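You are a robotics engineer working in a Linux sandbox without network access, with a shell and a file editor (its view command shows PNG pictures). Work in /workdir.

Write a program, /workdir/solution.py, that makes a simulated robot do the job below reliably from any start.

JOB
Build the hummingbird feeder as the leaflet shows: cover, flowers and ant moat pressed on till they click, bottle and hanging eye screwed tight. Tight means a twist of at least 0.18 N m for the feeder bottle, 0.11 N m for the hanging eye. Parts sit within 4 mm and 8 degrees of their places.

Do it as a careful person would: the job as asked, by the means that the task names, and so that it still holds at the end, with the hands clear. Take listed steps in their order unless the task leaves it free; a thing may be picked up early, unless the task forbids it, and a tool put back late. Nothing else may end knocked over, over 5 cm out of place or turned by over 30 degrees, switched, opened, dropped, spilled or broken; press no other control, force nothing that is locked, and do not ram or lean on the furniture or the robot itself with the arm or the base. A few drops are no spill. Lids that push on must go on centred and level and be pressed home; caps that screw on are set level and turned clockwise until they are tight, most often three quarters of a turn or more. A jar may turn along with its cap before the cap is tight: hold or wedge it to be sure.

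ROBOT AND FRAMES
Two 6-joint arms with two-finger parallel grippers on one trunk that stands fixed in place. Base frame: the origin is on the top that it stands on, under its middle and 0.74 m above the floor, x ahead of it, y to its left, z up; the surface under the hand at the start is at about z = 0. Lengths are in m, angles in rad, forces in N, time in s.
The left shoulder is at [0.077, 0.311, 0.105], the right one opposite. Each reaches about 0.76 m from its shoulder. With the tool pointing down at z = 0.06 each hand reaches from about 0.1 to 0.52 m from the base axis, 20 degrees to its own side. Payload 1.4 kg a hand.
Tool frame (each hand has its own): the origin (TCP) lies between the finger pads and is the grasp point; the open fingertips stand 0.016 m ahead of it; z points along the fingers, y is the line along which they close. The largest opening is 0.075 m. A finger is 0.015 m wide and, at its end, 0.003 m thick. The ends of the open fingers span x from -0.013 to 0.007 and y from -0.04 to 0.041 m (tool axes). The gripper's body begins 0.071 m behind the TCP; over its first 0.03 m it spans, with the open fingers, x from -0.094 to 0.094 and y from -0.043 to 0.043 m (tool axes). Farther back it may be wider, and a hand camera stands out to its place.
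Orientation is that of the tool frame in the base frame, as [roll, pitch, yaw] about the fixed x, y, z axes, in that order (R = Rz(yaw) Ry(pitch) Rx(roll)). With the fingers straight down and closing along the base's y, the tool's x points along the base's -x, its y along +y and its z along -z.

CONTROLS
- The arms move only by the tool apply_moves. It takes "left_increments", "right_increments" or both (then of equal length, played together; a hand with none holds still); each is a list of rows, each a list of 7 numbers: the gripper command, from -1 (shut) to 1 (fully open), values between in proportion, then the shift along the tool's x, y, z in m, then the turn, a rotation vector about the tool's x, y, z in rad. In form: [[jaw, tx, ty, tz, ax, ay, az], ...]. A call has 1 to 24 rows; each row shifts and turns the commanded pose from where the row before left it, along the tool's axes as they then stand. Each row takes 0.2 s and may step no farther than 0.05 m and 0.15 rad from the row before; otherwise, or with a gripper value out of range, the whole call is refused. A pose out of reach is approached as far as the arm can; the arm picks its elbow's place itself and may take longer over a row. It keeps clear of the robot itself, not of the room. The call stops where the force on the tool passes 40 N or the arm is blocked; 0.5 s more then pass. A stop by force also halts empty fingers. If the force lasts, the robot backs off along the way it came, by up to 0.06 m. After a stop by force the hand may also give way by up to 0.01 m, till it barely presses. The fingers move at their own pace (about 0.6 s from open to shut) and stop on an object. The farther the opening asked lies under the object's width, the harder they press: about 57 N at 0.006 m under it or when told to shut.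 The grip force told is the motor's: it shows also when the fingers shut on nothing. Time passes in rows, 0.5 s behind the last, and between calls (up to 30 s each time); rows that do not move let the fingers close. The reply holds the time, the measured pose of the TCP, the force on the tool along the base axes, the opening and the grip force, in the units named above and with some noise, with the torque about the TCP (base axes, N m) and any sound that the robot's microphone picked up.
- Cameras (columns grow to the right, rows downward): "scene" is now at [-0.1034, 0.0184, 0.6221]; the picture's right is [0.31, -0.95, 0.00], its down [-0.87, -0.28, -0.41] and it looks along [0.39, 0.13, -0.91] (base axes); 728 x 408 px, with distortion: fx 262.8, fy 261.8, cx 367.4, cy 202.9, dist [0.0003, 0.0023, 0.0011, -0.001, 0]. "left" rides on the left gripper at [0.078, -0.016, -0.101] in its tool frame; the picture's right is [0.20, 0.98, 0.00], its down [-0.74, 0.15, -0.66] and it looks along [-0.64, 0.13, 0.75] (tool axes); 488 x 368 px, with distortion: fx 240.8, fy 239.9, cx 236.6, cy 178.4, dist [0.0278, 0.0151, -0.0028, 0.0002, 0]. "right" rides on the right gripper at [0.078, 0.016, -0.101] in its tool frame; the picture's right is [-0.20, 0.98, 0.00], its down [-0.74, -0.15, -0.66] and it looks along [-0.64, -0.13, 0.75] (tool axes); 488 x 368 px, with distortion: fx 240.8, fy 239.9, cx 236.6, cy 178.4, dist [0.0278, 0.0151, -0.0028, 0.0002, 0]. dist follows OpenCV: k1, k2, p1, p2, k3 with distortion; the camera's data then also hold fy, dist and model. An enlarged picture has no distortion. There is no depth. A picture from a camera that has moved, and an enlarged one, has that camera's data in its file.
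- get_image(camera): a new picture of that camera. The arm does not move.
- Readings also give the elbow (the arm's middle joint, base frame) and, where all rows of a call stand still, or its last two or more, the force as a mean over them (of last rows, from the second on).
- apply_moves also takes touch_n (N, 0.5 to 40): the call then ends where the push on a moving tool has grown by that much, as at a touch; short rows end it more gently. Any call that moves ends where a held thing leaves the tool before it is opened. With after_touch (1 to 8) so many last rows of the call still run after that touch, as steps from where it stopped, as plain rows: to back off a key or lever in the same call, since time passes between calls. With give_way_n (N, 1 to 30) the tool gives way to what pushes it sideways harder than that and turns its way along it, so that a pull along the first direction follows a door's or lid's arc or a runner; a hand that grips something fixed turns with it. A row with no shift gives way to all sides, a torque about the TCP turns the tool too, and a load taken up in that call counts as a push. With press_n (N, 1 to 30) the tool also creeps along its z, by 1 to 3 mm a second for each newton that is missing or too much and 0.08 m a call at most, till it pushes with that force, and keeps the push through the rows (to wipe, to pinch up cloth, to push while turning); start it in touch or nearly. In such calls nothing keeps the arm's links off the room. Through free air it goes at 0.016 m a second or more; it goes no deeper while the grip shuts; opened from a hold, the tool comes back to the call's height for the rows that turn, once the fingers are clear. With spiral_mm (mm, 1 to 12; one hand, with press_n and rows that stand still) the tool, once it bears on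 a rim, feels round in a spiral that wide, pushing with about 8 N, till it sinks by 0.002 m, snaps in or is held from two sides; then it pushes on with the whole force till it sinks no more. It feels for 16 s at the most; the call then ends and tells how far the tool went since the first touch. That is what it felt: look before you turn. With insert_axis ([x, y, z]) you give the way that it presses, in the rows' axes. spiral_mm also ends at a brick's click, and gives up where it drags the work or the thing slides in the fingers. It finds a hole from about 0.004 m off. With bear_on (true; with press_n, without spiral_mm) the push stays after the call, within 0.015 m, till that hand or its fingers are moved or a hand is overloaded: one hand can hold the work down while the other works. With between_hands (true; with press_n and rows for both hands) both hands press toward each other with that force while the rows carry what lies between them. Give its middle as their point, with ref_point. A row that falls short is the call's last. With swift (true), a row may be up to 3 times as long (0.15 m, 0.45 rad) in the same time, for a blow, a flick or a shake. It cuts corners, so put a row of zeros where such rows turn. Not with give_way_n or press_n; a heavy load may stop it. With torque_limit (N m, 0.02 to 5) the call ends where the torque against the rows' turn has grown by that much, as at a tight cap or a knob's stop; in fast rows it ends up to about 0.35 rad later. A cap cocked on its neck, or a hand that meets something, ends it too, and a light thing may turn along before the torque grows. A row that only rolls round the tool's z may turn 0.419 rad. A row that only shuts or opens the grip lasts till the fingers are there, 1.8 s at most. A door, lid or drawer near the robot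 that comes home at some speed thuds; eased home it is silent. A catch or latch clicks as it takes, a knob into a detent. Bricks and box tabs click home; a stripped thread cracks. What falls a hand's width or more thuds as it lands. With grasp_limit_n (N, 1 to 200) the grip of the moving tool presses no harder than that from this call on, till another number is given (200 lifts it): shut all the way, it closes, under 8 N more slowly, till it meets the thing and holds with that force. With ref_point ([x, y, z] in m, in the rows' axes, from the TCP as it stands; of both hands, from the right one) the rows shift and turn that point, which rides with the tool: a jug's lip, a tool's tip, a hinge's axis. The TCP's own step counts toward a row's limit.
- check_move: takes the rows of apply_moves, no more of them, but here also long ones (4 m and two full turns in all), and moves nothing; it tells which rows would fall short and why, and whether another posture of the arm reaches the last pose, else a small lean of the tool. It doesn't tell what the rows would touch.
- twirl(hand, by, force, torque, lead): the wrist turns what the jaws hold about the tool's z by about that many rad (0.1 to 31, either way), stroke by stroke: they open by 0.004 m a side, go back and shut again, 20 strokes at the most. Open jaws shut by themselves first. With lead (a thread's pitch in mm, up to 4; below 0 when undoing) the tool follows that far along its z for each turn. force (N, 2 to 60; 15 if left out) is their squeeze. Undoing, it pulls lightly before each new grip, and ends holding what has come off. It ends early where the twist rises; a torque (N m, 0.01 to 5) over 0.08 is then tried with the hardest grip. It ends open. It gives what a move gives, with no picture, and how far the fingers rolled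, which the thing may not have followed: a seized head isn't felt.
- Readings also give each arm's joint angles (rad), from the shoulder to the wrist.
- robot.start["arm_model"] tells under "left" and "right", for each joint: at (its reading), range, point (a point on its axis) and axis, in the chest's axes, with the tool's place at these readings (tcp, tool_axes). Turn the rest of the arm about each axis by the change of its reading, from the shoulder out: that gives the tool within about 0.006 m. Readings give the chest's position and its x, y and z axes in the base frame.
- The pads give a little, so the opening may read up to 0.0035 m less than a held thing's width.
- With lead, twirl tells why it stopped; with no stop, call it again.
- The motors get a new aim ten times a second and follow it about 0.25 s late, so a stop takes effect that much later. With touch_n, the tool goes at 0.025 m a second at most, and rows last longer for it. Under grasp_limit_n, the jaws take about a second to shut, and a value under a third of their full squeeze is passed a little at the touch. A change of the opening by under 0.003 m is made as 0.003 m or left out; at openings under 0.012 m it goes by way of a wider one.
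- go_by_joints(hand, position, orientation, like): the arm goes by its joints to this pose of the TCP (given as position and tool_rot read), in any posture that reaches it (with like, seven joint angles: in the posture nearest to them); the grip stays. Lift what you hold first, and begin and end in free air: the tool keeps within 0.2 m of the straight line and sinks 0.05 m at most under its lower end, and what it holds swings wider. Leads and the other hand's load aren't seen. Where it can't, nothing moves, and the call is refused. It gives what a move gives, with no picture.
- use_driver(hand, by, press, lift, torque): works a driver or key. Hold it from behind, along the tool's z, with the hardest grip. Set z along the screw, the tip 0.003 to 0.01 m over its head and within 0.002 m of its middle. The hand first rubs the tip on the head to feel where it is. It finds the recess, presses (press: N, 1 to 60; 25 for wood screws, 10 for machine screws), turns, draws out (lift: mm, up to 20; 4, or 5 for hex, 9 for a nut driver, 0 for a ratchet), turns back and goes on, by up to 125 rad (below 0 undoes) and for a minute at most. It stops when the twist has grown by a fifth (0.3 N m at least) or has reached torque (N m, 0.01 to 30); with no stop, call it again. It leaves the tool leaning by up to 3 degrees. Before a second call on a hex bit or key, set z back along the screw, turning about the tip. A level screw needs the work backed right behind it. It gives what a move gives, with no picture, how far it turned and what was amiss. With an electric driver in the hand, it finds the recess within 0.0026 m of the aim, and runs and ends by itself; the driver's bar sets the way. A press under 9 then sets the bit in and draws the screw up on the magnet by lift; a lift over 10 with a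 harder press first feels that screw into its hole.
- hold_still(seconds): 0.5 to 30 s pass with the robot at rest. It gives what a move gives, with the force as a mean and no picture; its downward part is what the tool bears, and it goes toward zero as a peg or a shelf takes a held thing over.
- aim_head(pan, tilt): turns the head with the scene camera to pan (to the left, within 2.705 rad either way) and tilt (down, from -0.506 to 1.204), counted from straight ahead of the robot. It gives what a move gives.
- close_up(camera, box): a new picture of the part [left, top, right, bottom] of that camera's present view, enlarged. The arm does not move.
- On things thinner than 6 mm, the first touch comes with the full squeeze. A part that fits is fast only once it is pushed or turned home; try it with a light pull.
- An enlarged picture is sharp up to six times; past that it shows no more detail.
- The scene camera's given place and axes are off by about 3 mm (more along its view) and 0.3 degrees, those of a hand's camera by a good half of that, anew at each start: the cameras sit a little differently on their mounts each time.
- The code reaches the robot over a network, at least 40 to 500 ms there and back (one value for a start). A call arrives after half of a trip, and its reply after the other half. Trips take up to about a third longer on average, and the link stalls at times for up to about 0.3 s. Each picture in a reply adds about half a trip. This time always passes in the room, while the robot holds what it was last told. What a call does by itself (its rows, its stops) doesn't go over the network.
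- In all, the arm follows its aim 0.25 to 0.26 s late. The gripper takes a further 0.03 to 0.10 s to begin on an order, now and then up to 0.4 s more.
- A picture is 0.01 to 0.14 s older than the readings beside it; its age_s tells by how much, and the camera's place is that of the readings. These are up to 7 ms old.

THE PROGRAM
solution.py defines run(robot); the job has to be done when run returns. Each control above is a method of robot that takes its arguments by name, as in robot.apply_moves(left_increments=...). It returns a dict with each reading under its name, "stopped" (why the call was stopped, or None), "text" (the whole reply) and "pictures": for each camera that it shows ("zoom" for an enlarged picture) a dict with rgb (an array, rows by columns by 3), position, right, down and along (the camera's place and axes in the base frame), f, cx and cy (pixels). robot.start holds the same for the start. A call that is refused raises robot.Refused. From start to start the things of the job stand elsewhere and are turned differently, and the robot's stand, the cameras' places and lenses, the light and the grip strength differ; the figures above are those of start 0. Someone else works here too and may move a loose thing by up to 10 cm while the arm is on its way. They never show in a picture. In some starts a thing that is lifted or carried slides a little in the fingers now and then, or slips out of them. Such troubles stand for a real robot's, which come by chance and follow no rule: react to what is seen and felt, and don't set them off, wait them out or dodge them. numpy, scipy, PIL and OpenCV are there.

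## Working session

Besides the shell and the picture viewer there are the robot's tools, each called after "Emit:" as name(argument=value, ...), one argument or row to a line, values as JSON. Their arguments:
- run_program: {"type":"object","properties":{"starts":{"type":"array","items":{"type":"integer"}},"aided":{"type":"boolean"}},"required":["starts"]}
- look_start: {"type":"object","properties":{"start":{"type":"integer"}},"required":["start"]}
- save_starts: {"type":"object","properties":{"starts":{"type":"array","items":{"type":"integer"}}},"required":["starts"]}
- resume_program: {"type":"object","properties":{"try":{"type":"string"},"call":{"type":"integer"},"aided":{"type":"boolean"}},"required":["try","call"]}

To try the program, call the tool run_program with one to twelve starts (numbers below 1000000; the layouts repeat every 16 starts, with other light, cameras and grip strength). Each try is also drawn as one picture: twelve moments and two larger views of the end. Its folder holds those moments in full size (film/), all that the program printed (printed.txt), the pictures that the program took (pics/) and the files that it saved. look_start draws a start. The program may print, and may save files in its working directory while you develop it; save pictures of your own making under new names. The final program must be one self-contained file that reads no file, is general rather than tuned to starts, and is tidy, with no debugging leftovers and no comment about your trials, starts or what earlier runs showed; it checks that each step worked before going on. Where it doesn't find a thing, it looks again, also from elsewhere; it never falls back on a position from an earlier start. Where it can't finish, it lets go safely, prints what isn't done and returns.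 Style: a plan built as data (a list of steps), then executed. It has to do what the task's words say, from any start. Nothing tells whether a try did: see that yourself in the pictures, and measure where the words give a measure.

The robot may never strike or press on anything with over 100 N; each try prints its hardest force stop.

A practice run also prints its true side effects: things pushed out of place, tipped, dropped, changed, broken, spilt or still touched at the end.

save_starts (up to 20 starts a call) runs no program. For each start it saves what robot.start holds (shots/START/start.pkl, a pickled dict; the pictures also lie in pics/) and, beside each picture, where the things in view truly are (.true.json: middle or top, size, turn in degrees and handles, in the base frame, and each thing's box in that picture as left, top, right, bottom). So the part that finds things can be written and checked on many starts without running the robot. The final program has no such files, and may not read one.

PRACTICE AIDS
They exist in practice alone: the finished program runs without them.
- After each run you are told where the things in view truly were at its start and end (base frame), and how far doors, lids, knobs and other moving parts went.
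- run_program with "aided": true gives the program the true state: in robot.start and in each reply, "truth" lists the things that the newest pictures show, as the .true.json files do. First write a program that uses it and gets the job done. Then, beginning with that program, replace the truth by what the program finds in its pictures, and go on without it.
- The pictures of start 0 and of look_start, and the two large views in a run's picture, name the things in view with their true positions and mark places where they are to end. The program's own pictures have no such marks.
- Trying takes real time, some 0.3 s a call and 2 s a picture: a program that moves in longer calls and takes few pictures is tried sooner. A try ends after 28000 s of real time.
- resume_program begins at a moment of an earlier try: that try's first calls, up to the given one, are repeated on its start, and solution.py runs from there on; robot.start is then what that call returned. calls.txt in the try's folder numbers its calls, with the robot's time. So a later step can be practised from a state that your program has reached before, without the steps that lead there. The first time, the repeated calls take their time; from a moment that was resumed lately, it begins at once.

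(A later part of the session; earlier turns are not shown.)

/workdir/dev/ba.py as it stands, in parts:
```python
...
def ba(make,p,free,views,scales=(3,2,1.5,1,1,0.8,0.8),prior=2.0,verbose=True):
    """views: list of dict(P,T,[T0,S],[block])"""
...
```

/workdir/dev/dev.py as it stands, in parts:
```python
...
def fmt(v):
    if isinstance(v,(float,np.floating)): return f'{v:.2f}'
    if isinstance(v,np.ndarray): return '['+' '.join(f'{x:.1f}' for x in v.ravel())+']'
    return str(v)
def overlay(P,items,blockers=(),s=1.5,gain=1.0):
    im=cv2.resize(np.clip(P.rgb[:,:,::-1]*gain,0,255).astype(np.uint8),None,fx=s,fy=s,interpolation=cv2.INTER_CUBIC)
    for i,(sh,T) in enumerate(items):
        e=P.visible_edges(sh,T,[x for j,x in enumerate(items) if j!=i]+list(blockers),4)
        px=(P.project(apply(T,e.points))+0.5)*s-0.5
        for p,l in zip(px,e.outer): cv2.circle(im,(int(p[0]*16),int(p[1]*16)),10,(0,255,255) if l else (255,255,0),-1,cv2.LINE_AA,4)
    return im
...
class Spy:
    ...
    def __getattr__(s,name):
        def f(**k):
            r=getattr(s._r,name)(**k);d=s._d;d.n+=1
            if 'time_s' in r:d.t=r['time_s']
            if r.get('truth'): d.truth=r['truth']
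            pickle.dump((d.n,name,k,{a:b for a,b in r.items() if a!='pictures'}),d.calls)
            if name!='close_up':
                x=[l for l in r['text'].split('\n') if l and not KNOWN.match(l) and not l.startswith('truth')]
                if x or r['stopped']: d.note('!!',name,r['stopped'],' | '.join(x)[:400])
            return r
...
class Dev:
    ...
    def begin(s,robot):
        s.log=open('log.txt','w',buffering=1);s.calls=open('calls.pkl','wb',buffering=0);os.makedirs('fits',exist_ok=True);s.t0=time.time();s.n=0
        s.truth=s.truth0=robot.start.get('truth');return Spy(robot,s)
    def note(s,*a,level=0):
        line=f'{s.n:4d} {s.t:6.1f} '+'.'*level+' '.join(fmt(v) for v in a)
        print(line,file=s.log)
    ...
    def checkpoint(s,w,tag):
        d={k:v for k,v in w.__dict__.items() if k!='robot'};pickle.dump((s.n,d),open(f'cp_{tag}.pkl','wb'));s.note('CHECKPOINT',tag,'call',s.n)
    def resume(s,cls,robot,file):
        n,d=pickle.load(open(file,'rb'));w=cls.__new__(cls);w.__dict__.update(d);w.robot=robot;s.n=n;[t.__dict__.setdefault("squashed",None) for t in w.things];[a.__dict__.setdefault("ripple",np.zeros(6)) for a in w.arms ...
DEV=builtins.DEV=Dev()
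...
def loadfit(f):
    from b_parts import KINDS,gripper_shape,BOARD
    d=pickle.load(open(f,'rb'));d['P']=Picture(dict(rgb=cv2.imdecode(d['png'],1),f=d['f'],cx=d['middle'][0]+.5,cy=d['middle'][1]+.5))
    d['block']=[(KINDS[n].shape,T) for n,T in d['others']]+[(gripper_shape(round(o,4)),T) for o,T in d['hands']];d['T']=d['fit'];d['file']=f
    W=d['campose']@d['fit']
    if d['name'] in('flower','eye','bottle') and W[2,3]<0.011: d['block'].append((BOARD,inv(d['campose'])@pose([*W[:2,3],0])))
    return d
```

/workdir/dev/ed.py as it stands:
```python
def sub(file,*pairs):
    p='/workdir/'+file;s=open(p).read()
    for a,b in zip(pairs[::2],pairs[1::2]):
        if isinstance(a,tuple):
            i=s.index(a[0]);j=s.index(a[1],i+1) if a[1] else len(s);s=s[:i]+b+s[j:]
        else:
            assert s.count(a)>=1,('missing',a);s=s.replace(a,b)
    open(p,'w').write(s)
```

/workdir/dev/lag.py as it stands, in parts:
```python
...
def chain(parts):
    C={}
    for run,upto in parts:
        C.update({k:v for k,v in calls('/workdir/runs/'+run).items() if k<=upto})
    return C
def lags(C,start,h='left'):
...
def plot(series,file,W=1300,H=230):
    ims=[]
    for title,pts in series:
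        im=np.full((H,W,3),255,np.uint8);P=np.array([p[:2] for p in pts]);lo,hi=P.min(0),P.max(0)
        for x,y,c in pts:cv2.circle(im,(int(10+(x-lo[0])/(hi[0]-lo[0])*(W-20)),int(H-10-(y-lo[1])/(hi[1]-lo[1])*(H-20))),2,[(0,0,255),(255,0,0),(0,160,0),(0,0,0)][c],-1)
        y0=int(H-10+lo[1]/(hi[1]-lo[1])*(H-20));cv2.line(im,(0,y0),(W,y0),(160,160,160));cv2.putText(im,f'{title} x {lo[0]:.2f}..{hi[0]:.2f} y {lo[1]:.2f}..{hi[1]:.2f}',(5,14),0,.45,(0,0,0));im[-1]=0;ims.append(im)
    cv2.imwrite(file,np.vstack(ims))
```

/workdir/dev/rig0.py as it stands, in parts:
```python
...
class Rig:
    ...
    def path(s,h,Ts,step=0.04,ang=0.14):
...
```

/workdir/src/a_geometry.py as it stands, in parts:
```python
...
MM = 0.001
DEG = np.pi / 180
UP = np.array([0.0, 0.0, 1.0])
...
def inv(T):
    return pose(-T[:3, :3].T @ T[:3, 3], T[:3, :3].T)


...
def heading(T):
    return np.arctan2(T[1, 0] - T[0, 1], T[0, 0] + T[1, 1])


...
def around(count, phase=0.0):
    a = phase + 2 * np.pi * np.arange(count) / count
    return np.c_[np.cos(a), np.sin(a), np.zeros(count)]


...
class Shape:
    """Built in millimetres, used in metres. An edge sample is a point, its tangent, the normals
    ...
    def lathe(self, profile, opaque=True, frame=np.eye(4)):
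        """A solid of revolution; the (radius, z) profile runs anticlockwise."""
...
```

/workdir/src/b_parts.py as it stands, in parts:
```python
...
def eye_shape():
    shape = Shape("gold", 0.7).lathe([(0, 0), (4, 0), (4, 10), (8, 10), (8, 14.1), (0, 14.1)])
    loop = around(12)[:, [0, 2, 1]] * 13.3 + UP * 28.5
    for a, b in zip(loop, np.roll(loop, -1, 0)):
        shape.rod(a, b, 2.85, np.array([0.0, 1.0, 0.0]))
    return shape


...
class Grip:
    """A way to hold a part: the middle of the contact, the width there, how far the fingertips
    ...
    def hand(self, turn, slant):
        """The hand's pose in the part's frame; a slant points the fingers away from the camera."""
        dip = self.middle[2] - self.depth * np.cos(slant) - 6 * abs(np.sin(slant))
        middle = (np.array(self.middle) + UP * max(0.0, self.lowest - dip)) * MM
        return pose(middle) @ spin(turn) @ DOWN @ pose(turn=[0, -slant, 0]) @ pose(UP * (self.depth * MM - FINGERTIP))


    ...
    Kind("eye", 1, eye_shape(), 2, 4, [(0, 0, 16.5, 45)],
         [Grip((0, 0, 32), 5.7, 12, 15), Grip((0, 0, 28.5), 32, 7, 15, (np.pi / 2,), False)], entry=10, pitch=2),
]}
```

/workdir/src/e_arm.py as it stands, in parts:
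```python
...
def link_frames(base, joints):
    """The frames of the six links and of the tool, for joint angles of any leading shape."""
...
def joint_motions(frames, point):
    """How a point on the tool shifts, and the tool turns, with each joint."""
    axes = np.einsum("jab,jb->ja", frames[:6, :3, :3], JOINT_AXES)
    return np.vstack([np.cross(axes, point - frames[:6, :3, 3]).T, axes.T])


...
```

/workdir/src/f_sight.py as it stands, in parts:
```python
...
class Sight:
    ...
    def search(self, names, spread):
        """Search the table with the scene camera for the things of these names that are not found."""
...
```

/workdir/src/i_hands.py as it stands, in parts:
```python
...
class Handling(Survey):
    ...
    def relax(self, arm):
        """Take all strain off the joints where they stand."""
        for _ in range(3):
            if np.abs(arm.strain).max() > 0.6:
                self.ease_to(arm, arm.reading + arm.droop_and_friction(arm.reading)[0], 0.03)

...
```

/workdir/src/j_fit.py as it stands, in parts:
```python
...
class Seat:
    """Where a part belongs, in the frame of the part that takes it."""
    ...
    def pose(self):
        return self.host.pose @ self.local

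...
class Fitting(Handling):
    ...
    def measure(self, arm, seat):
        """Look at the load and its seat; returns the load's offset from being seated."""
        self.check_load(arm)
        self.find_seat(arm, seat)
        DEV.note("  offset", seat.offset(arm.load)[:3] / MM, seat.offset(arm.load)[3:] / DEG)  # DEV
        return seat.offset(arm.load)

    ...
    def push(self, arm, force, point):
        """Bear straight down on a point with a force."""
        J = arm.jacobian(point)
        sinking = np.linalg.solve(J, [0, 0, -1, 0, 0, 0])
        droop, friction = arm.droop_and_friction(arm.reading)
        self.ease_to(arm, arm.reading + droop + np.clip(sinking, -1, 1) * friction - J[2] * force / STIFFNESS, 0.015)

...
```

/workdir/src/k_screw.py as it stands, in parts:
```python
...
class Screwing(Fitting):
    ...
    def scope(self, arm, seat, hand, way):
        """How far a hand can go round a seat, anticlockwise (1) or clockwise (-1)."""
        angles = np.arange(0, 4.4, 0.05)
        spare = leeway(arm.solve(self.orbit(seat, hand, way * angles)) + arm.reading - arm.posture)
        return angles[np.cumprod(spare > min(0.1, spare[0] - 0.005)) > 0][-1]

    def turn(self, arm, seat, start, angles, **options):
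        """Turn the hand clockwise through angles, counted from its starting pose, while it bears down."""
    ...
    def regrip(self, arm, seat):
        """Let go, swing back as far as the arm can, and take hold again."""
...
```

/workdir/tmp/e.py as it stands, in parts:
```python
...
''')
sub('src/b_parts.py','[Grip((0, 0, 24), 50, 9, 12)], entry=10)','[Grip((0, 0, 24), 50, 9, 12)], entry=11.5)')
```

```bash
cd /workdir && grep 'turned' runs/025_start0/log.txt | tail -32 | cut -c1-150; cat > tmp/a.py <<'E'
import sys;sys.path.insert(0,'/workdir/dev')
from dev import *
from k_screw import *
from ba import ba
import glob
fs=sorted(glob.glob('/workdir/runs/02[45]*/fits/*_eye.pkl'))
print([f[-12:-8] for f in fs][:40])
V=[loadfit(f) for f in fs if f[-12:-8] in('1180','1183','1233','1287','1292','1300','1314','1319','1341','1347')]
def make(p):
    shape = Shape("gold", 0.7).lathe([(0, 0), (p['r0'], 0), (p['r0'], p['z1']), (8, p['z1']), (8, p['z2']), (0, p['z2'])])
    loop = around(12)[:, [0, 2, 1]] * p['R'] + UP * p['zc']
    for a, b in zip(loop, np.roll(loop, -1, 0)):
        shape.rod(a, b, p['t'], np.array([0.0, 1.0, 0.0]))
    return shape
p=dict(r0=4,z1=10,z2=14.1,R=13.3,zc=28.5,t=2.85)
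p=ba(make,p,list(p),V,scales=(4,3,2,1.5,1,1,.8))
ims=[overlay(v['P'],[(make(p),v['T'])],v['block'],1.1,1.3) for v in (V[3],V[4])]
cv2.imwrite('tmp/b.png',np.hstack(ims))
E
python3 tmp/a.py
```

```text
1719 2039.7 .  turned 1150.91 [0.0 -4.0 9.0] [-2.7 0.3 5.7] [0.7 -1.3 -2.4] [10.3 34.2 7.6 61.6 6.0 27.1]
1720 2040.5 .  turned 1187.69 [6.0 -3.0 9.0] [-2.3 -0.2 5.8] [0.8 -1.2 -2.4] [11.4 33.6 8.6 59.6 8.5 28.9]
1721 2041.3 .  turned 1228.46 [4.0 0.0 10.0] [-3.0 -0.2 5.2] [0.7 -1.2 -2.4] [12.0 34.2 7.8 58.5 7.7 25.7]
1722 2042.1 .  turned 1263.88 [10.0 9.0 8.0] [-2.4 -0.4 7.4] [0.6 -1.1 -2.5] [9.8 40.1 1.7 63.0 5.3 30.0]
1723 2042.9 .  turned 1301.59 [-2.0 2.0 5.0] [-2.3 -0.2 4.6] [0.6 -1.2 -2.5] [10.3 37.8 3.7 59.7 4.9 28.5]
1724 2043.8 .  turned 1340.05 [8.0 1.0 5.0] [-3.2 -0.4 5.6] [0.7 -1.0 -2.5] [8.1 40.1 1.5 59.7 2.2 25.9]
1725 2044.6 .  turned 1377.92 [-3.0 -8.0 7.0] [-2.4 0.0 4.7] [0.7 -1.1 -2.5] [9.6 35.1 6.1 54.5 4.3 28.4]
1726 2045.4 .  turned 1419.70 [-1.0 -6.0 6.0] [-3.3 0.1 5.2] [0.4 -1.3 -2.4] [9.8 34.7 6.9 51.4 2.2 25.1]
1727 2046.2 .  turned 1460.34 [-2.0 -2.0 9.0] [-2.4 1.8 4.3] [0.6 -1.1 -2.5] [12.1 34.8 7.1 50.2 6.2 28.1]
1728 2047.0 .  turned 1500.69 [11.0 -11.0 12.0] [-3.0 -0.5 5.9] [0.5 -1.0 -2.5] [8.7 34.5 7.0 47.3 1.6 25.9]
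1729 2047.9 .  turned 1538.62 [14.0 4.0 10.0] [-2.4 0.0 7.2] [0.4 -1.0 -2.5] [6.6 41.1 0.1 51.8 -1.6 27.2]
1730 2048.7 .  turned 1580.94 [-3.0 -18.0 12.0] [-2.6 -0.4 5.0] [0.6 -1.1 -2.5] [8.4 35.2 5.9 44.9 0.8 25.0]
1742 2062.4 .  turned 0.00 [38.0 14.0 6.0] [1.7 -2.8 8.3] [0.9 0.3 -0.4] [0.2 3.5 25.2 22.0 4.4 1.4]
1743 2064.0 .  turned 45.90 [37.0 37.0 7.0] [0.6 -3.5 11.0] [0.2 -0.6 -0.9] [10.9 16.6 33.3 41.8 24.2 25.5]
1744 2064.8 .  turned 93.08 [42.0 15.0 12.0] [0.0 -3.5 10.6] [0.5 -0.4 -0.8] [12.5 19.7 30.6 45.0 19.7 22.9]
1745 2065.6 .  turned 133.17 [24.0 -10.0 16.0] [-0.3 -2.7 7.4] [0.6 -0.4 -0.9] [13.4 15.6 34.4 40.4 21.6 29.6]
1746 2066.4 .  turned 171.02 [10.0 -14.0 14.0] [-0.3 -2.4 9.2] [0.7 -0.5 -0.8] [15.9 14.6 35.4 38.8 25.0 32.6]
1747 2067.3 .  turned 205.89 [26.0 -3.0 18.0] [0.7 -2.1 11.0] [0.6 -0.3 -0.7] [15.4 18.5 31.9 40.7 24.3 34.8]
1748 2068.1 .  turned 240.72 [11.0 -4.0 13.0] [0.6 -2.5 9.4] [0.6 -0.3 -0.8] [17.5 17.3 32.7 39.3 26.7 35.6]
1749 2069.0 .  turned 278.37 [25.0 -4.0 21.0] [0.0 -2.5 11.4] [0.6 -0.2 -0.8] [14.2 21.5 28.3 42.9 20.6 30.9]
1750 2069.8 .  turned 311.02 [17.0 -13.0 19.0] [-0.4 -2.8 9.1] [0.8 -0.1 -0.8] [14.7 19.7 29.6 43.0 22.4 35.6]
1751 2070.6 .  turned 347.08 [15.0 -27.0 22.0] [-0.8 -1.4 8.2] [0.9 0.1 -0.9] [13.5 20.7 28.1 46.3 19.7 31.3]
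1752 2071.4 .  turned 381.92 [13.0 -27.0 21.0] [-2.0 -2.4 8.1] [0.9 0.1 -1.0] [11.9 21.3 27.0 48.8 16.8 31.6]
1753 2072.2 .  turned 416.00 [14.0 -31.0 23.0] [-2.3 -1.6 8.5] [1.0 0.3 -0.9] [11.0 22.3 25.9 51.6 15.9 31.5]
1754 2073.1 .  turned 446.09 [11.0 -35.0 25.0] [-2.4 -2.9 8.5] [0.8 0.5 -0.8] [10.6 22.4 26.0 52.1 16.6 34.8]
1755 2073.9 .  turned 474.94 [-2.0 -30.0 22.0] [-1.3 -1.2 6.4] [0.7 0.3 -0.9] [12.6 24.3 23.8 55.0 18.4 37.3]
1756 2074.7 .  turned 506.33 [-5.0 -28.0 23.0] [-1.0 -0.6 6.6] [0.6 0.3 -0.9] [14.2 26.0 21.8 57.8 19.0 35.6]
1757 2075.5 .  turned 532.70 [-5.0 -24.0 22.0] [-1.1 -1.1 6.8] [0.6 0.3 -0.9] [16.5 27.9 19.5 61.3 23.2 41.3]
1758 2076.3 .  turned 557.47 [-7.0 -23.0 25.0] [-0.8 -1.0 5.8] [0.5 0.3 -0.9] [17.6 29.3 18.4 63.0 24.9 43.4]
1759 2077.2 .  turned 589.44 [4.0 -26.0 20.0] [-3.2 -0.8 6.3] [0.5 0.5 -1.0] [14.1 30.7 16.2 65.8 17.9 34.4]
1760 2078.0 .  turned 618.40 [14.0 -29.0 26.0] [-3.6 -0.9 6.0] [0.5 0.6 -1.0] [11.9 32.7 13.6 69.0 15.7 36.1]
1761 2078.8 .  turned 649.58 [20.0 -22.0 27.0] [-3.1 -1.1 6.1] [0.3 0.6 -1.1] [11.4 34.8 11.2 71.8 13.6 33.8]
['1178', '1180', '1183', '1186', '1193', '1197', '1209', '1221', '1233', '1236', '1239', '1260', '1263', '1273', '1276', '1279', '1287', '1289', '1292', '1300', '1303', '1306', '1314', '1316', '1319', '1327', '1330', '1333', '1341', '1344', '1347', '1355', '1357', '1360', '1368', '1372', '1375', '1399', '1401', '1404']
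r0=3.96(0.03) z1=9.07(0.07) z2=13.13(0.07) R=13.18(0.01) zc=27.18(0.08) t=2.81(0.00)
sup [0.79 0.86 0.95 0.92 0.92 0.94 0.92 0.9  0.93 0.92]
```

View /workdir/tmp/b.png

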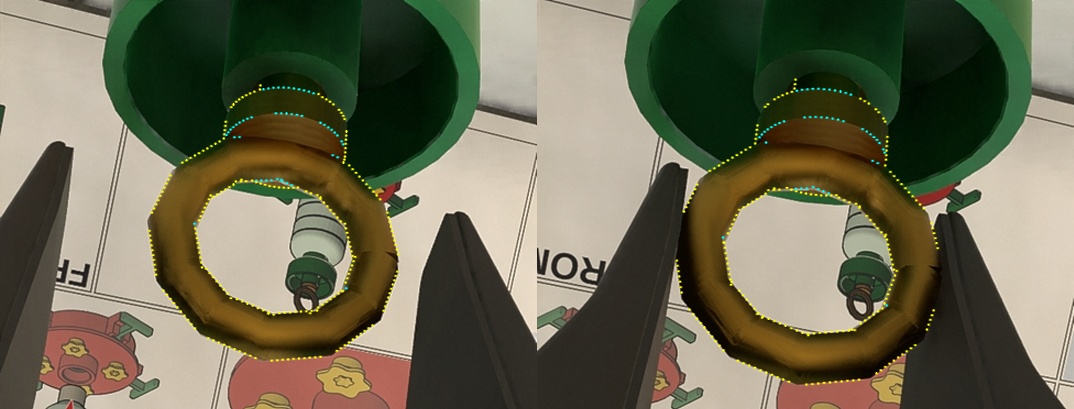

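```bash
cd /workdir && python3 - <<'E'
import re
rows=[]
for l in open('runs/025_start0/log.txt'):
    if 'stroke' in l: rows.append([])
    m=re.search(r'turned (\S+) \[\S+ \S+ (\S+)\]',l)
    if m: rows[-1].append(int(float(m[2])))
for r in rows:
    if len(r)>5: print(*r)
import sys;sys.path.insert(0,'/workdir/dev')
from ed import sub
sub('src/b_parts.py','[(0, 0), (4, 0), (4, 10), (8, 10), (8, 14.1), (0, 14.1)]','[(0, 0), (3.1, 0), (4, 0.9), (4, 10), (8, 10), (8, 14.05), (0, 14.05)]','* 13.3 + UP * 28.5','* 13.2 + UP * 28.1','a, b, 2.85,','a, b, 2.8,','Grip((0, 0, 28.5), 32,','Grip((0, 0, 28), 31.5,','pitch=2)','pitch=1.25)')
E
cat > solution.py <<'E'
import sys;sys.path.insert(0,'/workdir/dev')
from dev import *
from k_screw import *
Z=lambda z,x=0:pose([x*MM,0,z*MM])
def run(robot):
    w=DEV.resume(Screwing,DEV.begin(robot),'/workdir/runs/025_start0/cp_g16.pkl')
    moat=w.all('moat')[0];seat=Seat(moat,Z(23));t=w.all('eye')[0];arm=w.arms[0]
    def tr():
        w.robot.get_image(camera='scene');return {x['name'].split()[-1]:(x['yaw'],x['tilt']) for x in DEV.truth if x['name'].split()[-1] in('eye','moat','bottle','cover')}
    for s in range(2):
        w.push(arm,6,seat.pose[:3,3]);w.measure(arm,seat)
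        start=arm.hand.pose
        for k in range(60):
            a=0.05 if k<25 else 0.04 if k<30 else 0.03 if k<35 else 0.07
            turned=heading(start@inv(arm.hand.pose))
            DEV.note('forced',a,turned/DEG,arm.moment*100,arm.force,arm.opening/MM,arm.heard,tr() if k%2==0 else '')
            if 'crack' in arm.heard or turned>1.55:break
            w.turn(arm,seat,start,[-turned-a])
        w.relax(arm);DEV.note('relaxed',heading(start@inv(arm.hand.pose))/DEG,tr())
        w.regrip(arm,seat);DEV.note(tr());DEV.checkpoint(w,f'h{s}')
E
grep 'CHECKPOINT g16' runs/025_start0/log.txt
```

```text
7 11 14 10 9 14 10 12 10 8 12 9 7 9 12 9 8 10
-1 8 8 9 8 10 12 12 13 6 10 11 9 8 9 12 13 9 5 11 10 9 10 8 10 8 10 10 7 10 13 11 11 9 10 9 12 10 9 8 8
-1 11 6 14 14 11 8 13 9 8 13 11 11 9 9 11 8 11 7 10 14 12 8 10 12 11 9 9 13 12 12 10 5 11 5 3 6 11 9 6 7
-1 5 9 8 8 10 11 8 10 11 7 14 9 10 10 11 8 9 13 8 11 10 12 15 8 9 10 13 11 7 8 9 7 10 9 7 10 10
-3 11 10 8 9 8 5 11 8 10 10 9 10 10 10 10 9 11 9 12 14 10 9 12 10 11 10 11 10 8 10 7 14 9 14 7 11 9 10 8 9 13
-2 7 10 10 8 14 10 10 12 12 11 8 11 13 11 9 3 9 9 7 8 11 12 12 8 10 8 12 4 8 11 6 9 8 11 6 6 7 9 9 8 10
-1 7 8 7 10 10 7 12 9 8 11 10 9 10 10 8 9 7 7 10 12 4 12 11 12 9 11 10 9 10 9 9 10 8 5 5 7 6 9 12 10 12
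6 7 12 16 14 18 13 21 19 22 21 23 25 22 23 22 25 20 26 27
```

Emit:
resume_program(
  try="025_start0",
  call=1739,
  aided=true,
)

```text
start 0: the program crashed; ended at 2061 s after 0 calls; force stops 0; side effects: bf eye is still touched; picture: runs/026_start0/film.png
truly, at the start (base frame, m): float valve middle [0.293, 0.004, 0.009], turned -90.0 degrees; perch middle [0.4, -0.011, 0.005], turned 173.0 degrees; perch middle [0.342, -0.076, 0.005], turned 175.0 degrees; perch middle [0.416, -0.151, 0.005], turned -162.0 degrees; perch middle [0.321, -0.217, 0.005], turned 159.0 degrees; sealing ring middle [0.371, 0.363, 0.023], turned -96.0 degrees; feeder cover middle [0.187, -0.142, 0.014], turned -113.0 degrees; flower port middle [0.312, 0.512, 0.016], turned -96.0 degrees; flower port middle [0.306, 0.457, 0.016], turned -96.0 degrees; flower port middle [0.3, 0.403, 0.016], turned -96.0 degrees; flower port middle [0.294, 0.348, 0.016], turned -96.0 degrees; feeder bottle middle [0.384, 0.477, 0.059], turned -96.0 degrees; ant moat middle [0.287, -0.311, 0.017], turned -99.0 degrees; hanging eye middle [0.378, 0.422, 0.026], turned -96.0 degrees; parts board middle [0.349, 0.433, 0.011], turned -96.0 degrees; feeder dish middle [0.288, 0.15, 0.02], turned -90.0 degrees
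truly, at the end (base frame, m): perch middle [0.367, 0.151, 0.023], turned 0.0 degrees; perch middle [0.21, 0.15, 0.023], turned 180.0 degrees; perch middle [0.289, 0.072, 0.023], turned -90.0 degrees; perch middle [0.289, 0.229, 0.023], turned 90.0 degrees; feeder cover middle [0.289, 0.151, 0.042], turned -92.0 degrees; flower port middle [0.319, 0.179, 0.04], turned 118.0 degrees; flower port middle [0.258, 0.122, 0.04], turned 179.0 degrees; flower port middle [0.26, 0.181, 0.04], turned -62.0 degrees; flower port middle [0.317, 0.12, 0.041], turned -121.0 degrees; feeder bottle middle [0.289, 0.151, 0.097], turned 57.0 degrees; ant moat middle [0.289, 0.151, 0.157], turned 20.0 degrees; hanging eye middle [0.289, 0.151, 0.186], turned 177.0 degrees; feeder dish middle [0.288, 0.151, 0.02], turned -90.0 degrees; leaflet middle [0.565, 0.195, 0.133], turned -89.0 degrees; parts board middle [0.349, 0.433, 0.011], turned -96.0 degrees
Traceback (most recent call last):
  File "solution.py", line 6, in run
    w=DEV.resume(Screwing,DEV.begin(robot),'/workdir/runs/025_start0/cp_g16.pkl')
  File "/workdir/dev/dev.py", line 56, in resume
    n,d=pickle.load(open(file,'rb'));w=cls.__new__(cls);w.__dict__.update(d);w.robot=robot;s.n=n;[t.__dict__.setdefault("squashed",None) for t in w.things];[a.__dict__.setdefault("ripple",np.zeros(6)) for a in w.arms];return w
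                    ~~~~^^^^^^^^^^^
FileNotFoundError: [Errno 2] No such file or directory: '/workdir/runs/025_start0/cp_g16.pkl'
```

```bash
cd /workdir && grep -v '^ *[0-9]* *[0-9.]* \.' runs/026_start0/log.txt | grep  '{\|offset\|!!'| cut -c1-190 | sed "s/'//g; s/\.0//g" | head -120
```

```text
(no output)
```

```bash
cd /workdir && grep 'CHECKPOINT g1[3-9]' runs/025_start0/log.txt; sed -i 's/cp_g16/cp_g15/' solution.py
```

```text
1634 1965.4 CHECKPOINT g13 call 1634
1686 2012.1 CHECKPOINT g14 call 1686
1739 2060.8 CHECKPOINT g15 call 1739
```

Emit:
resume_program(
  try="025_start0",
  call=1739,
  aided=true,
)

```text
start 0: the program ran to its end; ended at 2175 s after 171 calls; force stops 0; side effects: bf eye is still touched; picture: runs/027_start0/film.png
truly, at the start (base frame, m): float valve middle [0.293, 0.004, 0.009], turned -90.0 degrees; perch middle [0.4, -0.011, 0.005], turned 173.0 degrees; perch middle [0.342, -0.076, 0.005], turned 175.0 degrees; perch middle [0.416, -0.151, 0.005], turned -162.0 degrees; perch middle [0.321, -0.217, 0.005], turned 159.0 degrees; sealing ring middle [0.371, 0.363, 0.023], turned -96.0 degrees; feeder cover middle [0.187, -0.142, 0.014], turned -113.0 degrees; flower port middle [0.312, 0.512, 0.016], turned -96.0 degrees; flower port middle [0.306, 0.457, 0.016], turned -96.0 degrees; flower port middle [0.3, 0.403, 0.016], turned -96.0 degrees; flower port middle [0.294, 0.348, 0.016], turned -96.0 degrees; feeder bottle middle [0.384, 0.477, 0.059], turned -96.0 degrees; ant moat middle [0.287, -0.311, 0.017], turned -99.0 degrees; hanging eye middle [0.378, 0.422, 0.026], turned -96.0 degrees; parts board middle [0.349, 0.433, 0.011], turned -96.0 degrees; feeder dish middle [0.288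, 0.15, 0.02], turned -90.0 degrees
truly, at the end (base frame, m): perch middle [0.367, 0.151, 0.023], turned 0.0 degrees; perch middle [0.209, 0.15, 0.023], turned 180.0 degrees; perch middle [0.289, 0.072, 0.023], turned -90.0 degrees; perch middle [0.289, 0.229, 0.023], turned 90.0 degrees; feeder cover middle [0.288, 0.15, 0.042], turned -92.0 degrees; flower port middle [0.319, 0.179, 0.04], turned 118.0 degrees; flower port middle [0.258, 0.122, 0.04], turned 179.0 degrees; flower port middle [0.26, 0.181, 0.04], turned -62.0 degrees; flower port middle [0.317, 0.12, 0.041], turned -121.0 degrees; feeder bottle middle [0.288, 0.151, 0.097], turned 56.0 degrees; ant moat middle [0.288, 0.151, 0.157], turned -130.0 degrees; hanging eye middle [0.288, 0.151, 0.186], turned -4.0 degrees; feeder dish middle [0.288, 0.15, 0.02], turned -90.0 degrees; leaflet middle [0.565, 0.195, 0.133], turned -89.0 degrees; parts board middle [0.349, 0.433, 0.011], turned -96.0 degrees
```

```bash
cd /workdir && grep -v '^ *[0-9]* *[0-9.]* \.' runs/027_start0/log.txt | grep  '{\|offset\|!!'| cut -c1-190 | sed "s/'//g; s/\.0\b//g" | head -120
```

```text
1742 2062.4   offset [0.3 0 0] [0.1 -0.3 -0]
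1743 2062.4 !! get_image None taken
1743 2062.4 forced 0.05 0.00 [43 25 2] [1.6 -3.1 8.8] 5.20  {cover: (-92, 0), bottle: (57, 0), moat: (20, 0), eye: (177, 0)}
1746 2065 !! get_image None taken
1746 2065 forced 0.05 5.32 [47 3 14] [0.5 -3.6 10.3] 5.20  {cover: (-92, 0), bottle: (57, 0), moat: (20, 0), eye: (171, 0)}
1749 2066.8 !! get_image None taken
1749 2066.8 forced 0.05 9.94 [26 -3 16] [0 -2.8 9.6] 5.20  {cover: (-92, 0), bottle: (57, 0), moat: (20, 0), eye: (167, 0)}
1752 2068.6 !! get_image None taken
1752 2068.6 forced 0.05 14.30 [36 -2 19] [0.1 -3.5 10.4] 5.20  {cover: (-92, 0), bottle: (57, 0), moat: (20, 0), eye: (162, 0)}
1755 2070.4 !! get_image None taken
1755 2070.4 forced 0.05 18.52 [19 -5 21] [0.3 -2.7 7.9] 5.20  {cover: (-92, 0), bottle: (57, 0), moat: (18, 0), eye: (158, 0)}
1758 2072.2 !! get_image None taken
1758 2072.2 forced 0.05 22.35 [16 -7 21] [0.1 -3.1 10] 5.20  {cover: (-92, 0), bottle: (57, 0), moat: (16, 0), eye: (155, 0)}
1761 2074 !! get_image None taken
1761 2074 forced 0.05 26.24 [32 -27 21] [-2 -3.3 10.3] 5.20  {cover: (-92, 0), bottle: (57, 0), moat: (14, 0), eye: (151, 0)}
1764 2075.9 !! get_image None taken
1764 2075.9 forced 0.05 29.68 [12 -24 21] [-1.4 -2.7 6.2] 5.20  {cover: (-92, 0), bottle: (57, 0), moat: (11, 0), eye: (147, 0)}
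1767 2077.7 !! get_image None taken
1767 2077.7 forced 0.05 33.23 [11 -15 21] [-1.7 -2.6 7.1] 5.20  {cover: (-92, 0), bottle: (57, 0), moat: (8, 0), eye: (144, 0)}
1770 2079.5 !! get_image None taken
1770 2079.5 forced 0.05 36.80 [32 -11 23] [-2.9 -1.9 7.6] 5.20  {cover: (-92, 0), bottle: (57, 0), moat: (5, 0), eye: (140, 0)}
1773 2081.3 !! get_image None taken
1773 2081.3 forced 0.05 40.41 [4 -26 24] [-3.5 -1 3.5] 5.20  {cover: (-92, 0), bottle: (57, 0), moat: (2, 0), eye: (137, 0)}
1776 2083.1 !! get_image None taken
1776 2083.1 forced 0.05 44.27 [27 -18 26] [-3.9 -2 6.7] 5.20  {cover: (-92, 0), bottle: (57, 0), moat: (-1, 0), eye: (133, 0)}
1779 2084.9 !! get_image None taken
1779 2084.9 forced 0.05 48.14 [5 -16 24] [-2.9 -1.4 5.7] 5.20  {cover: (-92, 0), bottle: (57, 0), moat: (-4, 0), eye: (129, 0)}
1782 2086.7 !! get_image None taken
1782 2086.7 forced 0.04 51.52 [10 -29 22] [-3.5 -1.7 4.7] 5.20  {cover: (-92, 0), bottle: (57, 0), moat: (-7, 0), eye: (126, 0)}
1785 2088.5 !! get_image None taken
1785 2088.5 forced 0.04 54.14 [24 -9 28] [-3.1 -1.1 6.2] 5.20  {cover: (-92, 0), bottle: (57, 0), moat: (-9, 0), eye: (123, 0)}
1788 2090.3 !! get_image None taken
1788 2090.3 forced 0.03 56.78 [-8 -31 23] [-4 -1.1 4.8] 5.20  {cover: (-92, 0), bottle: (57, 0), moat: (-12, 0), eye: (120, 0)}
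1791 2092.1 !! get_image None taken
1791 2092.1 forced 0.03 58.73 [-15 -32 20] [-3.4 0.3 4.3] 5.20  {cover: (-92, 0), bottle: (57, 0), moat: (-14, 0), eye: (118, 0)}
1794 2093.9 !! get_image None taken
1794 2093.9 forced 0.03 60.71 [-15 -37 20] [-4.7 -0.3 4.4] 5.20  {cover: (-92, 0), bottle: (57, 0), moat: (-16, 0), eye: (117, 0)}
1797 2095.7 !! get_image None taken
1797 2095.7 forced 0.07 64.20 [-6 -30 27] [-4.3 -0.3 5] 5.20  {cover: (-92, 0), bottle: (57, 0), moat: (-18, 0), eye: (113, 0)}
1800 2097.5 !! get_image None taken
1800 2097.5 forced 0.07 69.50 [9 -10 25] [-2.4 -1.2 6.7] 5.20  {cover: (-92, 0), bottle: (57, 0), moat: (-23, 0), eye: (107, 0)}
1803 2099.3 !! get_image None taken
1803 2099.3 forced 0.07 75.24 [-4 -34 28] [-5.3 -0.2 5.2] 5.20  {cover: (-92, 0), bottle: (57, 0), moat: (-27, 0), eye: (102, 0)}
1806 2101.1 !! get_image None taken
1806 2101.1 forced 0.07 80.37 [-7 -17 26] [-3.2 0.2 5.3] 5.20  {cover: (-92, 0), bottle: (57, 0), moat: (-31, 0), eye: (97, 0)}
1809 2102.9 !! get_image None taken
1809 2102.9 forced 0.07 85.82 [-10 -22 28] [-4.2 0.9 4.9] 5.20  {cover: (-92, 0), bottle: (57, 0), moat: (-35, 0), eye: (91, 0)}
1812 2104.7 !! get_image None taken
1812 2104.7 forced 0.07 91.00 [-22 -29 36] [-4 0.9 4.7] 5.20  {cover: (-92, 0), bottle: (56, 0), moat: (-40, 0), eye: (86, 0)}
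1815 2107.4 !! get_image None taken
1815 2107.4 relaxed 91.86 {cover: (-92, 0), bottle: (56, 0), moat: (-41, 0), eye: (85, 0)}
1821 2115 !! get_image None taken
1821 2115 {cover: (-92, 0), bottle: (56, 0), moat: (-40, 0), eye: (86, 0)}
1824 2117   offset [-0.1 1.2 -0.8] [0.2 -0.4 0]
1825 2117 !! get_image None taken
1825 2117 forced 0.05 0.00 [17 9 -3] [1.7 -1.7 7.7] 30.40  {cover: (-92, 0), bottle: (56, 0), moat: (-40, 0), eye: (86, 0)}
1828 2119.6 !! get_image None taken
1828 2119.6 forced 0.05 3.38 [38 0 24] [0.2 -3.3 11.1] 30.40  {cover: (-92, 0), bottle: (56, 0), moat: (-44, 0), eye: (82, 0)}
1831 2121.4 !! get_image None taken
1831 2121.4 forced 0.05 6.99 [31 -5 26] [-0.4 -3 11.3] 30.40  {cover: (-92, 0), bottle: (56, 0), moat: (-47, 0), eye: (79, 0)}
1834 2123.2 !! get_image None taken
1834 2123.2 forced 0.05 10.70 [8 5 21] [-0.1 -2.3 11.6] 30.40  {cover: (-92, 0), bottle: (56, 0), moat: (-51, 0), eye: (75, 0)}
1837 2125 !! get_image None taken
1837 2125 forced 0.05 14.30 [16 -6 27] [-1.3 -3 11.3] 30.40  {cover: (-92, 0), bottle: (56, 0), moat: (-55, 0), eye: (71, 0)}
1840 2126.8 !! get_image None taken
1840 2126.8 forced 0.05 17.73 [19 -5 21] [-1.5 -2.3 11.1] 30.40  {cover: (-92, 0), bottle: (56, 0), moat: (-58, 0), eye: (68, 0)}
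1843 2128.7 !! get_image None taken
1843 2128.7 forced 0.05 21.16 [26 -10 27] [-0.2 -2.9 11.2] 30.40  {cover: (-92, 0), bottle: (56, 0), moat: (-61, 0), eye: (64, 0)}
1846 2130.5 !! get_image None taken
1846 2130.5 forced 0.05 24.79 [27 -5 26] [-0.5 -3.1 9.2] 30.40  {cover: (-92, 0), bottle: (56, 0), moat: (-65, 0), eye: (61, 0)}
1849 2132.3 !! get_image None taken
1849 2132.3 forced 0.05 28.24 [5 1 24] [-1.6 -1.3 7.5] 30.40  {cover: (-92, 0), bottle: (56, 0), moat: (-68, 0), eye: (57, 0)}
1852 2134.1 !! get_image None taken
1852 2134.1 forced 0.05 31.46 [10 -7 20] [-1.5 -1.7 6.7] 30.40  {cover: (-92, 0), bottle: (56, 0), moat: (-72, 0), eye: (54, 0)}
1855 2135.9 !! get_image None taken
1855 2135.9 forced 0.05 34.79 [17 -12 21] [-1.8 -1.4 6.3] 30.40  {cover: (-92, 0), bottle: (56, 0), moat: (-75, 0), eye: (51, 0)}
1858 2137.7 !! get_image None taken
1858 2137.7 forced 0.05 38.37 [5 -1 18] [-3.2 -1.3 7.3] 30.40  {cover: (-92, 0), bottle: (56, 0), moat: (-79, 0), eye: (47, 0)}
1861 2139.5 !! get_image None taken
1861 2139.5 forced 0.05 41.62 [15 -3 23] [-3.6 -0.7 6.5] 30.40  {cover: (-92, 0), bottle: (56, 0), moat: (-82, 0), eye: (44, 0)}
1864 2141.3 !! get_image None taken
1864 2141.3 forced 0.04 44.50 [5 5 16] [-3 -0.2 6.2] 30.40  {cover: (-92, 0), bottle: (56, 0), moat: (-85, 0), eye: (41, 0)}
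1867 2143.1 !! get_image None taken
1867 2143.1 forced 0.04 47.06 [-1 -3 19] [-2.4 -0.5 5.3] 30.40  {cover: (-92, 0), bottle: (56, 0), moat: (-87, 0), eye: (39, 0)}
1870 2144.9 !! get_image None taken
1870 2144.9 forced 0.03 49.49 [-7 -4 19] [-3 0.6 7.5] 30.40  {cover: (-92, 0), bottle: (56, 0), moat: (-89, 0), eye: (36, 0)}
1873 2146.7 !! get_image None taken
1873 2146.7 forced 0.03 51.08 [2 -5 15] [-1.4 -0.7 7.9] 30.40  {cover: (-92, 0), bottle: (56, 0), moat: (-91, 0), eye: (35, 0)}
1876 2148.5 !! get_image None taken
1876 2148.5 forced 0.03 52.59 [5 3 15] [-2.1 -1.1 7.8] 30.40  {cover: (-92, 0), bottle: (56, 0), moat: (-93, 0), eye: (33, 0)}
1879 2150.3 !! get_image None taken
1879 2150.3 forced 0.07 55.81 [-1 -13 22] [-3.3 -0.4 6.6] 30.40  {cover: (-92, 0), bottle: (56, 0), moat: (-96, 0), eye: (30, 0)}
1882 2152.1 !! get_image None taken
1882 2152.1 forced 0.07 61.06 [4 -13 22] [-4.3 0.2 6.2] 30.40  {cover: (-92, 0), bottle: (56, 0), moat: (-101, 0), eye: (25, 0)}
1885 2153.9 !! get_image None taken
1885 2153.9 forced 0.07 66.23 [-7 4 21] [-2.3 -0.7 7.8] 30.40  {cover: (-92, 0), bottle: (56, 0), moat: (-106, 0), eye: (20, 0)}
1888 2155.8 !! get_image None taken
1888 2155.8 forced 0.07 71.52 [-6 1 20] [-1.5 0.1 6.6] 30.40  {cover: (-92, 0), bottle: (56, 0), moat: (-112, 0), eye: (14, 0)}
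1891 2157.6 !! get_image None taken
1891 2157.6 forced 0.07 76.71 [2 -8 24] [-3.1 -0.1 6.1] 30.40  {cover: (-92, 0), bottle: (56, 0), moat: (-117, 0), eye: (9, 0)}
1894 2159.4 !! get_image None taken
1894 2159.4 forced 0.07 81.81 [4 12 20] [-2.3 -0.9 7] 30.40  {cover: (-92, 0), bottle: (56, 0), moat: (-122, 0), eye: (4, 0)}
1897 2161.2 !! get_image None taken
1897 2161.2 forced 0.07 86.93 [-4 4 19] [-3.4 1.1 7.3] 30.40  {cover: (-92, 0), bottle: (56, 0), moat: (-127, 0), eye: (-1, 0)}
1900 2163.6 !! get_image None taken
1900 2163.6 relaxed 89.88 {cover: (-92, 0), bottle: (56, 0), moat: (-130, 0), eye: (-4, 0)}
1910 2174.7 !! get_image None taken
1910 2174.7 {cover: (-92, 0), bottle: (56, 0), moat: (-130, 0), eye: (-4, 0)}
```

```bash
cd /workdir && grep CHECK runs/027_start0/log.txt; sed -i "s/if name!='close_up':/if name not in('close_up','get_image'):/" dev/dev.py; cat > solution.py <<'E'
import sys;sys.path.insert(0,'/workdir/dev')
from dev import *
from k_screw import *
import k_screw
Z=lambda z,x=0:pose([x*MM,0,z*MM])
def run(robot):
    w=DEV.resume(Screwing,DEV.begin(robot),'/workdir/runs/025_start0/cp_g15.pkl')
    moat=w.all('moat')[0];seat=Seat(moat,Z(23));t=w.all('eye')[0];arm=w.arms[0]
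    def tr():
        w.robot.get_image(camera='scene');return [x['yaw'] for x in DEV.truth if x['name'].split()[-1] in('eye','moat','bottle','cover')]
    for s,F in enumerate((20,28)):
        k_screw.BEARING_DOWN=F
        w.push(arm,6,seat.pose[:3,3]);w.measure(arm,seat);w.push(arm,F-3,seat.pose[:3,3]);w.push(arm,F-3,seat.pose[:3,3])
        start=arm.hand.pose
        for k in range(24):
            a=0.06 if k<16 else 0.09
            turned=heading(start@inv(arm.hand.pose))
            DEV.note('forced',a,turned/DEG,arm.moment*100,arm.force,arm.opening/MM,arm.heard,tr())
            if arm.heard or turned>1.55:break
            w.turn(arm,seat,start,[-turned-a])
        w.relax(arm);DEV.note('relaxed',heading(start@inv(arm.hand.pose))/DEG,tr())
        w.measure(arm,seat)
        if w.scope(arm,seat,arm.hand.pose,-1)<0.5:break
E
```

```text
1821 2115.0 CHECKPOINT h0 call 1821
1910 2174.7 CHECKPOINT h1 call 1910
```

Emit:
resume_program(
  try="025_start0",
  call=1739,
  aided=true,
)

```text
start 0: the program ran to its end; ended at 2099 s after 58 calls; force stops 0; side effects: bf eye is still touched; picture: runs/028_start0/film.png
truly, at the start (base frame, m): float valve middle [0.293, 0.004, 0.009], turned -90.0 degrees; perch middle [0.4, -0.011, 0.005], turned 173.0 degrees; perch middle [0.342, -0.076, 0.005], turned 175.0 degrees; perch middle [0.416, -0.151, 0.005], turned -162.0 degrees; perch middle [0.321, -0.217, 0.005], turned 159.0 degrees; sealing ring middle [0.371, 0.363, 0.023], turned -96.0 degrees; feeder cover middle [0.187, -0.142, 0.014], turned -113.0 degrees; flower port middle [0.312, 0.512, 0.016], turned -96.0 degrees; flower port middle [0.306, 0.457, 0.016], turned -96.0 degrees; flower port middle [0.3, 0.403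, 0.016], turned -96.0 degrees; flower port middle [0.294, 0.348, 0.016], turned -96.0 degrees; feeder bottle middle [0.384, 0.477, 0.059], turned -96.0 degrees; ant moat middle [0.287, -0.311, 0.017], turned -99.0 degrees; hanging eye middle [0.378, 0.422, 0.026], turned -96.0 degrees; parts board middle [0.349, 0.433, 0.011], turned -96.0 degrees; feeder dish middle [0.288, 0.15, 0.02], turned -90.0 degrees
truly, at the end (base frame, m): perch middle [0.367, 0.151, 0.023], turned 0.0 degrees; perch middle [0.21, 0.15, 0.023], turned 180.0 degrees; perch middle [0.289, 0.072, 0.023], turned -90.0 degrees; perch middle [0.289, 0.229, 0.023], turned 90.0 degrees; feeder cover middle [0.289, 0.151, 0.042], turned -93.0 degrees; flower port middle [0.32, 0.179, 0.04], turned 118.0 degrees; flower port middle [0.258, 0.123, 0.04], turned 178.0 degrees; flower port middle [0.26, 0.182, 0.04], turned -62.0 degrees; flower port middle [0.317, 0.12, 0.041], turned -122.0 degrees; feeder bottle middle [0.289, 0.151, 0.096], turned 56.0 degrees; ant moat middle [0.289, 0.151, 0.157], turned -1.0 degrees; hanging eye middle [0.289, 0.151, 0.186], turned 125.0 degrees; feeder dish middle [0.289, 0.151, 0.02], turned -90.0 degrees; leaflet middle [0.565, 0.195, 0.133], turned -89.0 degrees; parts board middle [0.349, 0.433, 0.011], turned -96.0 degrees
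```

```bash
cd /workdir && grep -v '^ *[0-9]* *[0-9.]* \.' runs/028_start0/log.txt | cut -c12-190 | sed "s/'//g; s/\.0\b//g" | head -120
```

```text
   offset [0.2 0 0.1] [0.1 -0.2 -0]
 forced 0.06 0.00 [67 33 5] [1.4 -2.6 19.5] 5.20  [-92, 57, 20, 176]
 forced 0.06 3.33 [57 25 12] [0.5 -4.1 20.3] 5.20  [-92, 57, 20, 173]
 forced 0.06 6.61 [58 21 14] [-0.1 -3.4 20.3] 5.20  [-92, 57, 20, 170]
 forced 0.06 9.69 [65 -10 18] [-1.4 -4.1 19.9] 5.20  [-92, 57, 20, 167]
 forced 0.06 12.34 [40 -5 18] [-0.7 -3 19] 5.20  [-92, 57, 20, 164]
 forced 0.06 15.37 [64 13 19] [0.4 -4.1 19.5] 5.20  [-92, 57, 20, 161]
 forced 0.06 18.36 [58 -14 19] [-1.5 -3 19.6] 5.20  [-92, 57, 19, 158]
 forced 0.06 21.18 [40 -28 23] [-1.3 -3.1 16.6] 5.20  [-92, 57, 18, 156]
 forced 0.06 23.68 [40 -29 22] [-2.7 -3.7 15.8] 5.20  [-92, 57, 17, 153]
 forced 0.06 26.16 [29 -23 28] [-1 -4 17.2] 5.20  [-92, 57, 16, 151]
 forced 0.06 28.85 [40 -31 24] [-2.2 -3.1 15.8] 5.20  [-92, 57, 14, 148]
 forced 0.06 31.85 [44 -25 25] [-2.2 -3.8 18.7] 5.20  [-92, 57, 13, 145]
 forced 0.06 34.07 [35 -16 29] [-2.3 -3.1 16.3] 5.20  [-92, 57, 11, 143]
 forced 0.06 36.27 [33 -35 27] [-4.2 -1.7 16.2] 5.20  [-92, 57, 10, 141]
 forced 0.06 38.61 [22 -21 28] [-3.1 -2.8 14.9] 5.20  [-92, 57, 8, 138]
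 forced 0.06 40.99 [15 -54 31] [-2.9 -1.3 14.1] 5.20  [-92, 57, 7, 136]
 forced 0.09 43.27 [4 -57 29] [-3.8 -2.2 14.7] 5.20  [-92, 57, 5, 134]
 forced 0.09 47.15 [1 -67 32] [-4.2 -1.3 13.1] 5.20  [-92, 57, 4, 130]
 !! apply_moves None heard: pop
 forced 0.09 50.45 [-12 -67 39] [-4.4 -1.8 12.5] 5.20 pop [-92, 56, 1, 127]
 relaxed 51.29 [-92, 56, 0, 126]
   offset [1.1 0 -0.5] [-0.5 -0.8 0]
   offset [1 0 -0.5] [-0.4 -0.8 -0]
 forced 0.06 0.00 [32 6 6] [0.2 -1.8 25.3] 5.20 pop [-93, 56, -1, 125]
 relaxed 0.03 [-93, 56, -1, 125]
   offset [1.4 0 -0.7] [-0.1 -1.6 0]
```

```bash
cd /workdir && cat > tmp/a.py <<'E'
import sys;sys.path.insert(0,'/workdir/dev')
from lag import *
C=chain([('013_start0',301),('015_start0',511),('018_start0',579),('020_start0',734),('021_start0',925),('022_start0',1035),('023_start0',1174),('024_start0',1195),('025_start0',1739),('028_start0',9999)])
print(len(C),max(C))
arm,L=lags(C,0)
S=[[] for _ in range(6)]
for d in L:
    fr=link_frames(arm.base,d['q']);J=joint_motions(fr,fr[6][:3,3]);r=d['r']
    W=np.r_[r.get('left_mean force',r['left_ft_force']),r['left_moment']];tau=-J.T@W;lag=d['A'][-1]-d['q']
    for j in range(6):S[j].append((lag[j]*1000,tau[j],0 if d['n']>1739 else 1 if d['n']>1280 else 2))
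    if d['n']>1739 and d['n']%4<2:print(d['n'],fmt(d['q']*10),fmt(lag*1000),fmt(tau*10))
plot([(f'J{j+1} slope {np.polyfit(*np.array(S[j])[:,:2].T,1)[0]*1000:.1f}',S[j]) for j in range(6)],'tmp/b.png',900,160)
E
python3 tmp/a.py
```

```text
1797 1797
1740 [-6.4 -1.9 14.7 14.5 -1.7 -5.4] [-6.9 6.2 19.2 30.2 2.8 -0.7] [3.6 14.9 27.3 9.0 -0.1 0.3]
1744 [-6.4 -2.1 14.9 14.2 -1.7 -5.4] [-5.5 41.2 58.9 95.6 19.3 -0.2] [3.0 40.5 58.1 12.8 2.1 -0.3]
1748 [-6.3 -2.3 15.2 14.0 -1.2 -4.2] [13.3 51.0 65.3 115.5 36.4 24.7] [6.3 44.4 61.5 13.6 -0.5 1.3]
1752 [-6.1 -2.3 15.2 13.8 -0.8 -3.2] [15.1 50.0 67.2 117.2 36.0 35.2] [6.0 45.2 59.7 14.5 -0.8 1.8]
1756 [-5.9 -2.4 15.3 13.7 -0.3 -2.1] [9.6 55.1 61.7 126.9 20.0 27.0] [7.2 47.2 60.6 13.4 -0.5 1.1]
1760 [-5.8 -2.3 15.3 13.6 0.2 -1.1] [11.2 52.3 57.9 135.7 18.4 35.9] [10.4 40.6 49.7 11.2 -3.3 2.1]
1764 [-5.7 -2.3 15.3 13.6 0.6 -0.2] [9.5 54.1 54.5 141.7 9.7 31.8] [8.0 40.8 49.9 11.5 -2.3 1.9]
1768 [-5.6 -2.3 15.3 13.6 1.1 0.8] [9.5 59.8 46.1 151.7 6.0 39.7] [7.7 41.2 50.3 10.5 -3.7 3.0]
1772 [-5.5 -2.3 15.2 13.7 1.4 1.6] [10.4 61.9 43.2 155.4 2.2 38.1] [8.4 39.6 45.4 8.4 -5.0 3.2]
1776 [-5.4 -2.2 15.2 13.8 1.8 2.4] [10.4 61.6 42.0 154.3 -2.8 39.3] [8.0 44.0 46.9 9.8 -4.8 2.5]
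1780 [-5.2 -2.0 14.9 14.1 2.4 3.7] [7.2 58.3 44.4 140.5 -9.2 49.3] [7.1 40.9 39.8 7.5 -5.4 3.3]
1793 [-5.2 -2.4 15.2 13.8 2.4 3.9] [-4.7 8.4 -0.1 21.1 0.2 -3.3] [3.5 14.3 16.4 1.2 -1.5 0.6]
```

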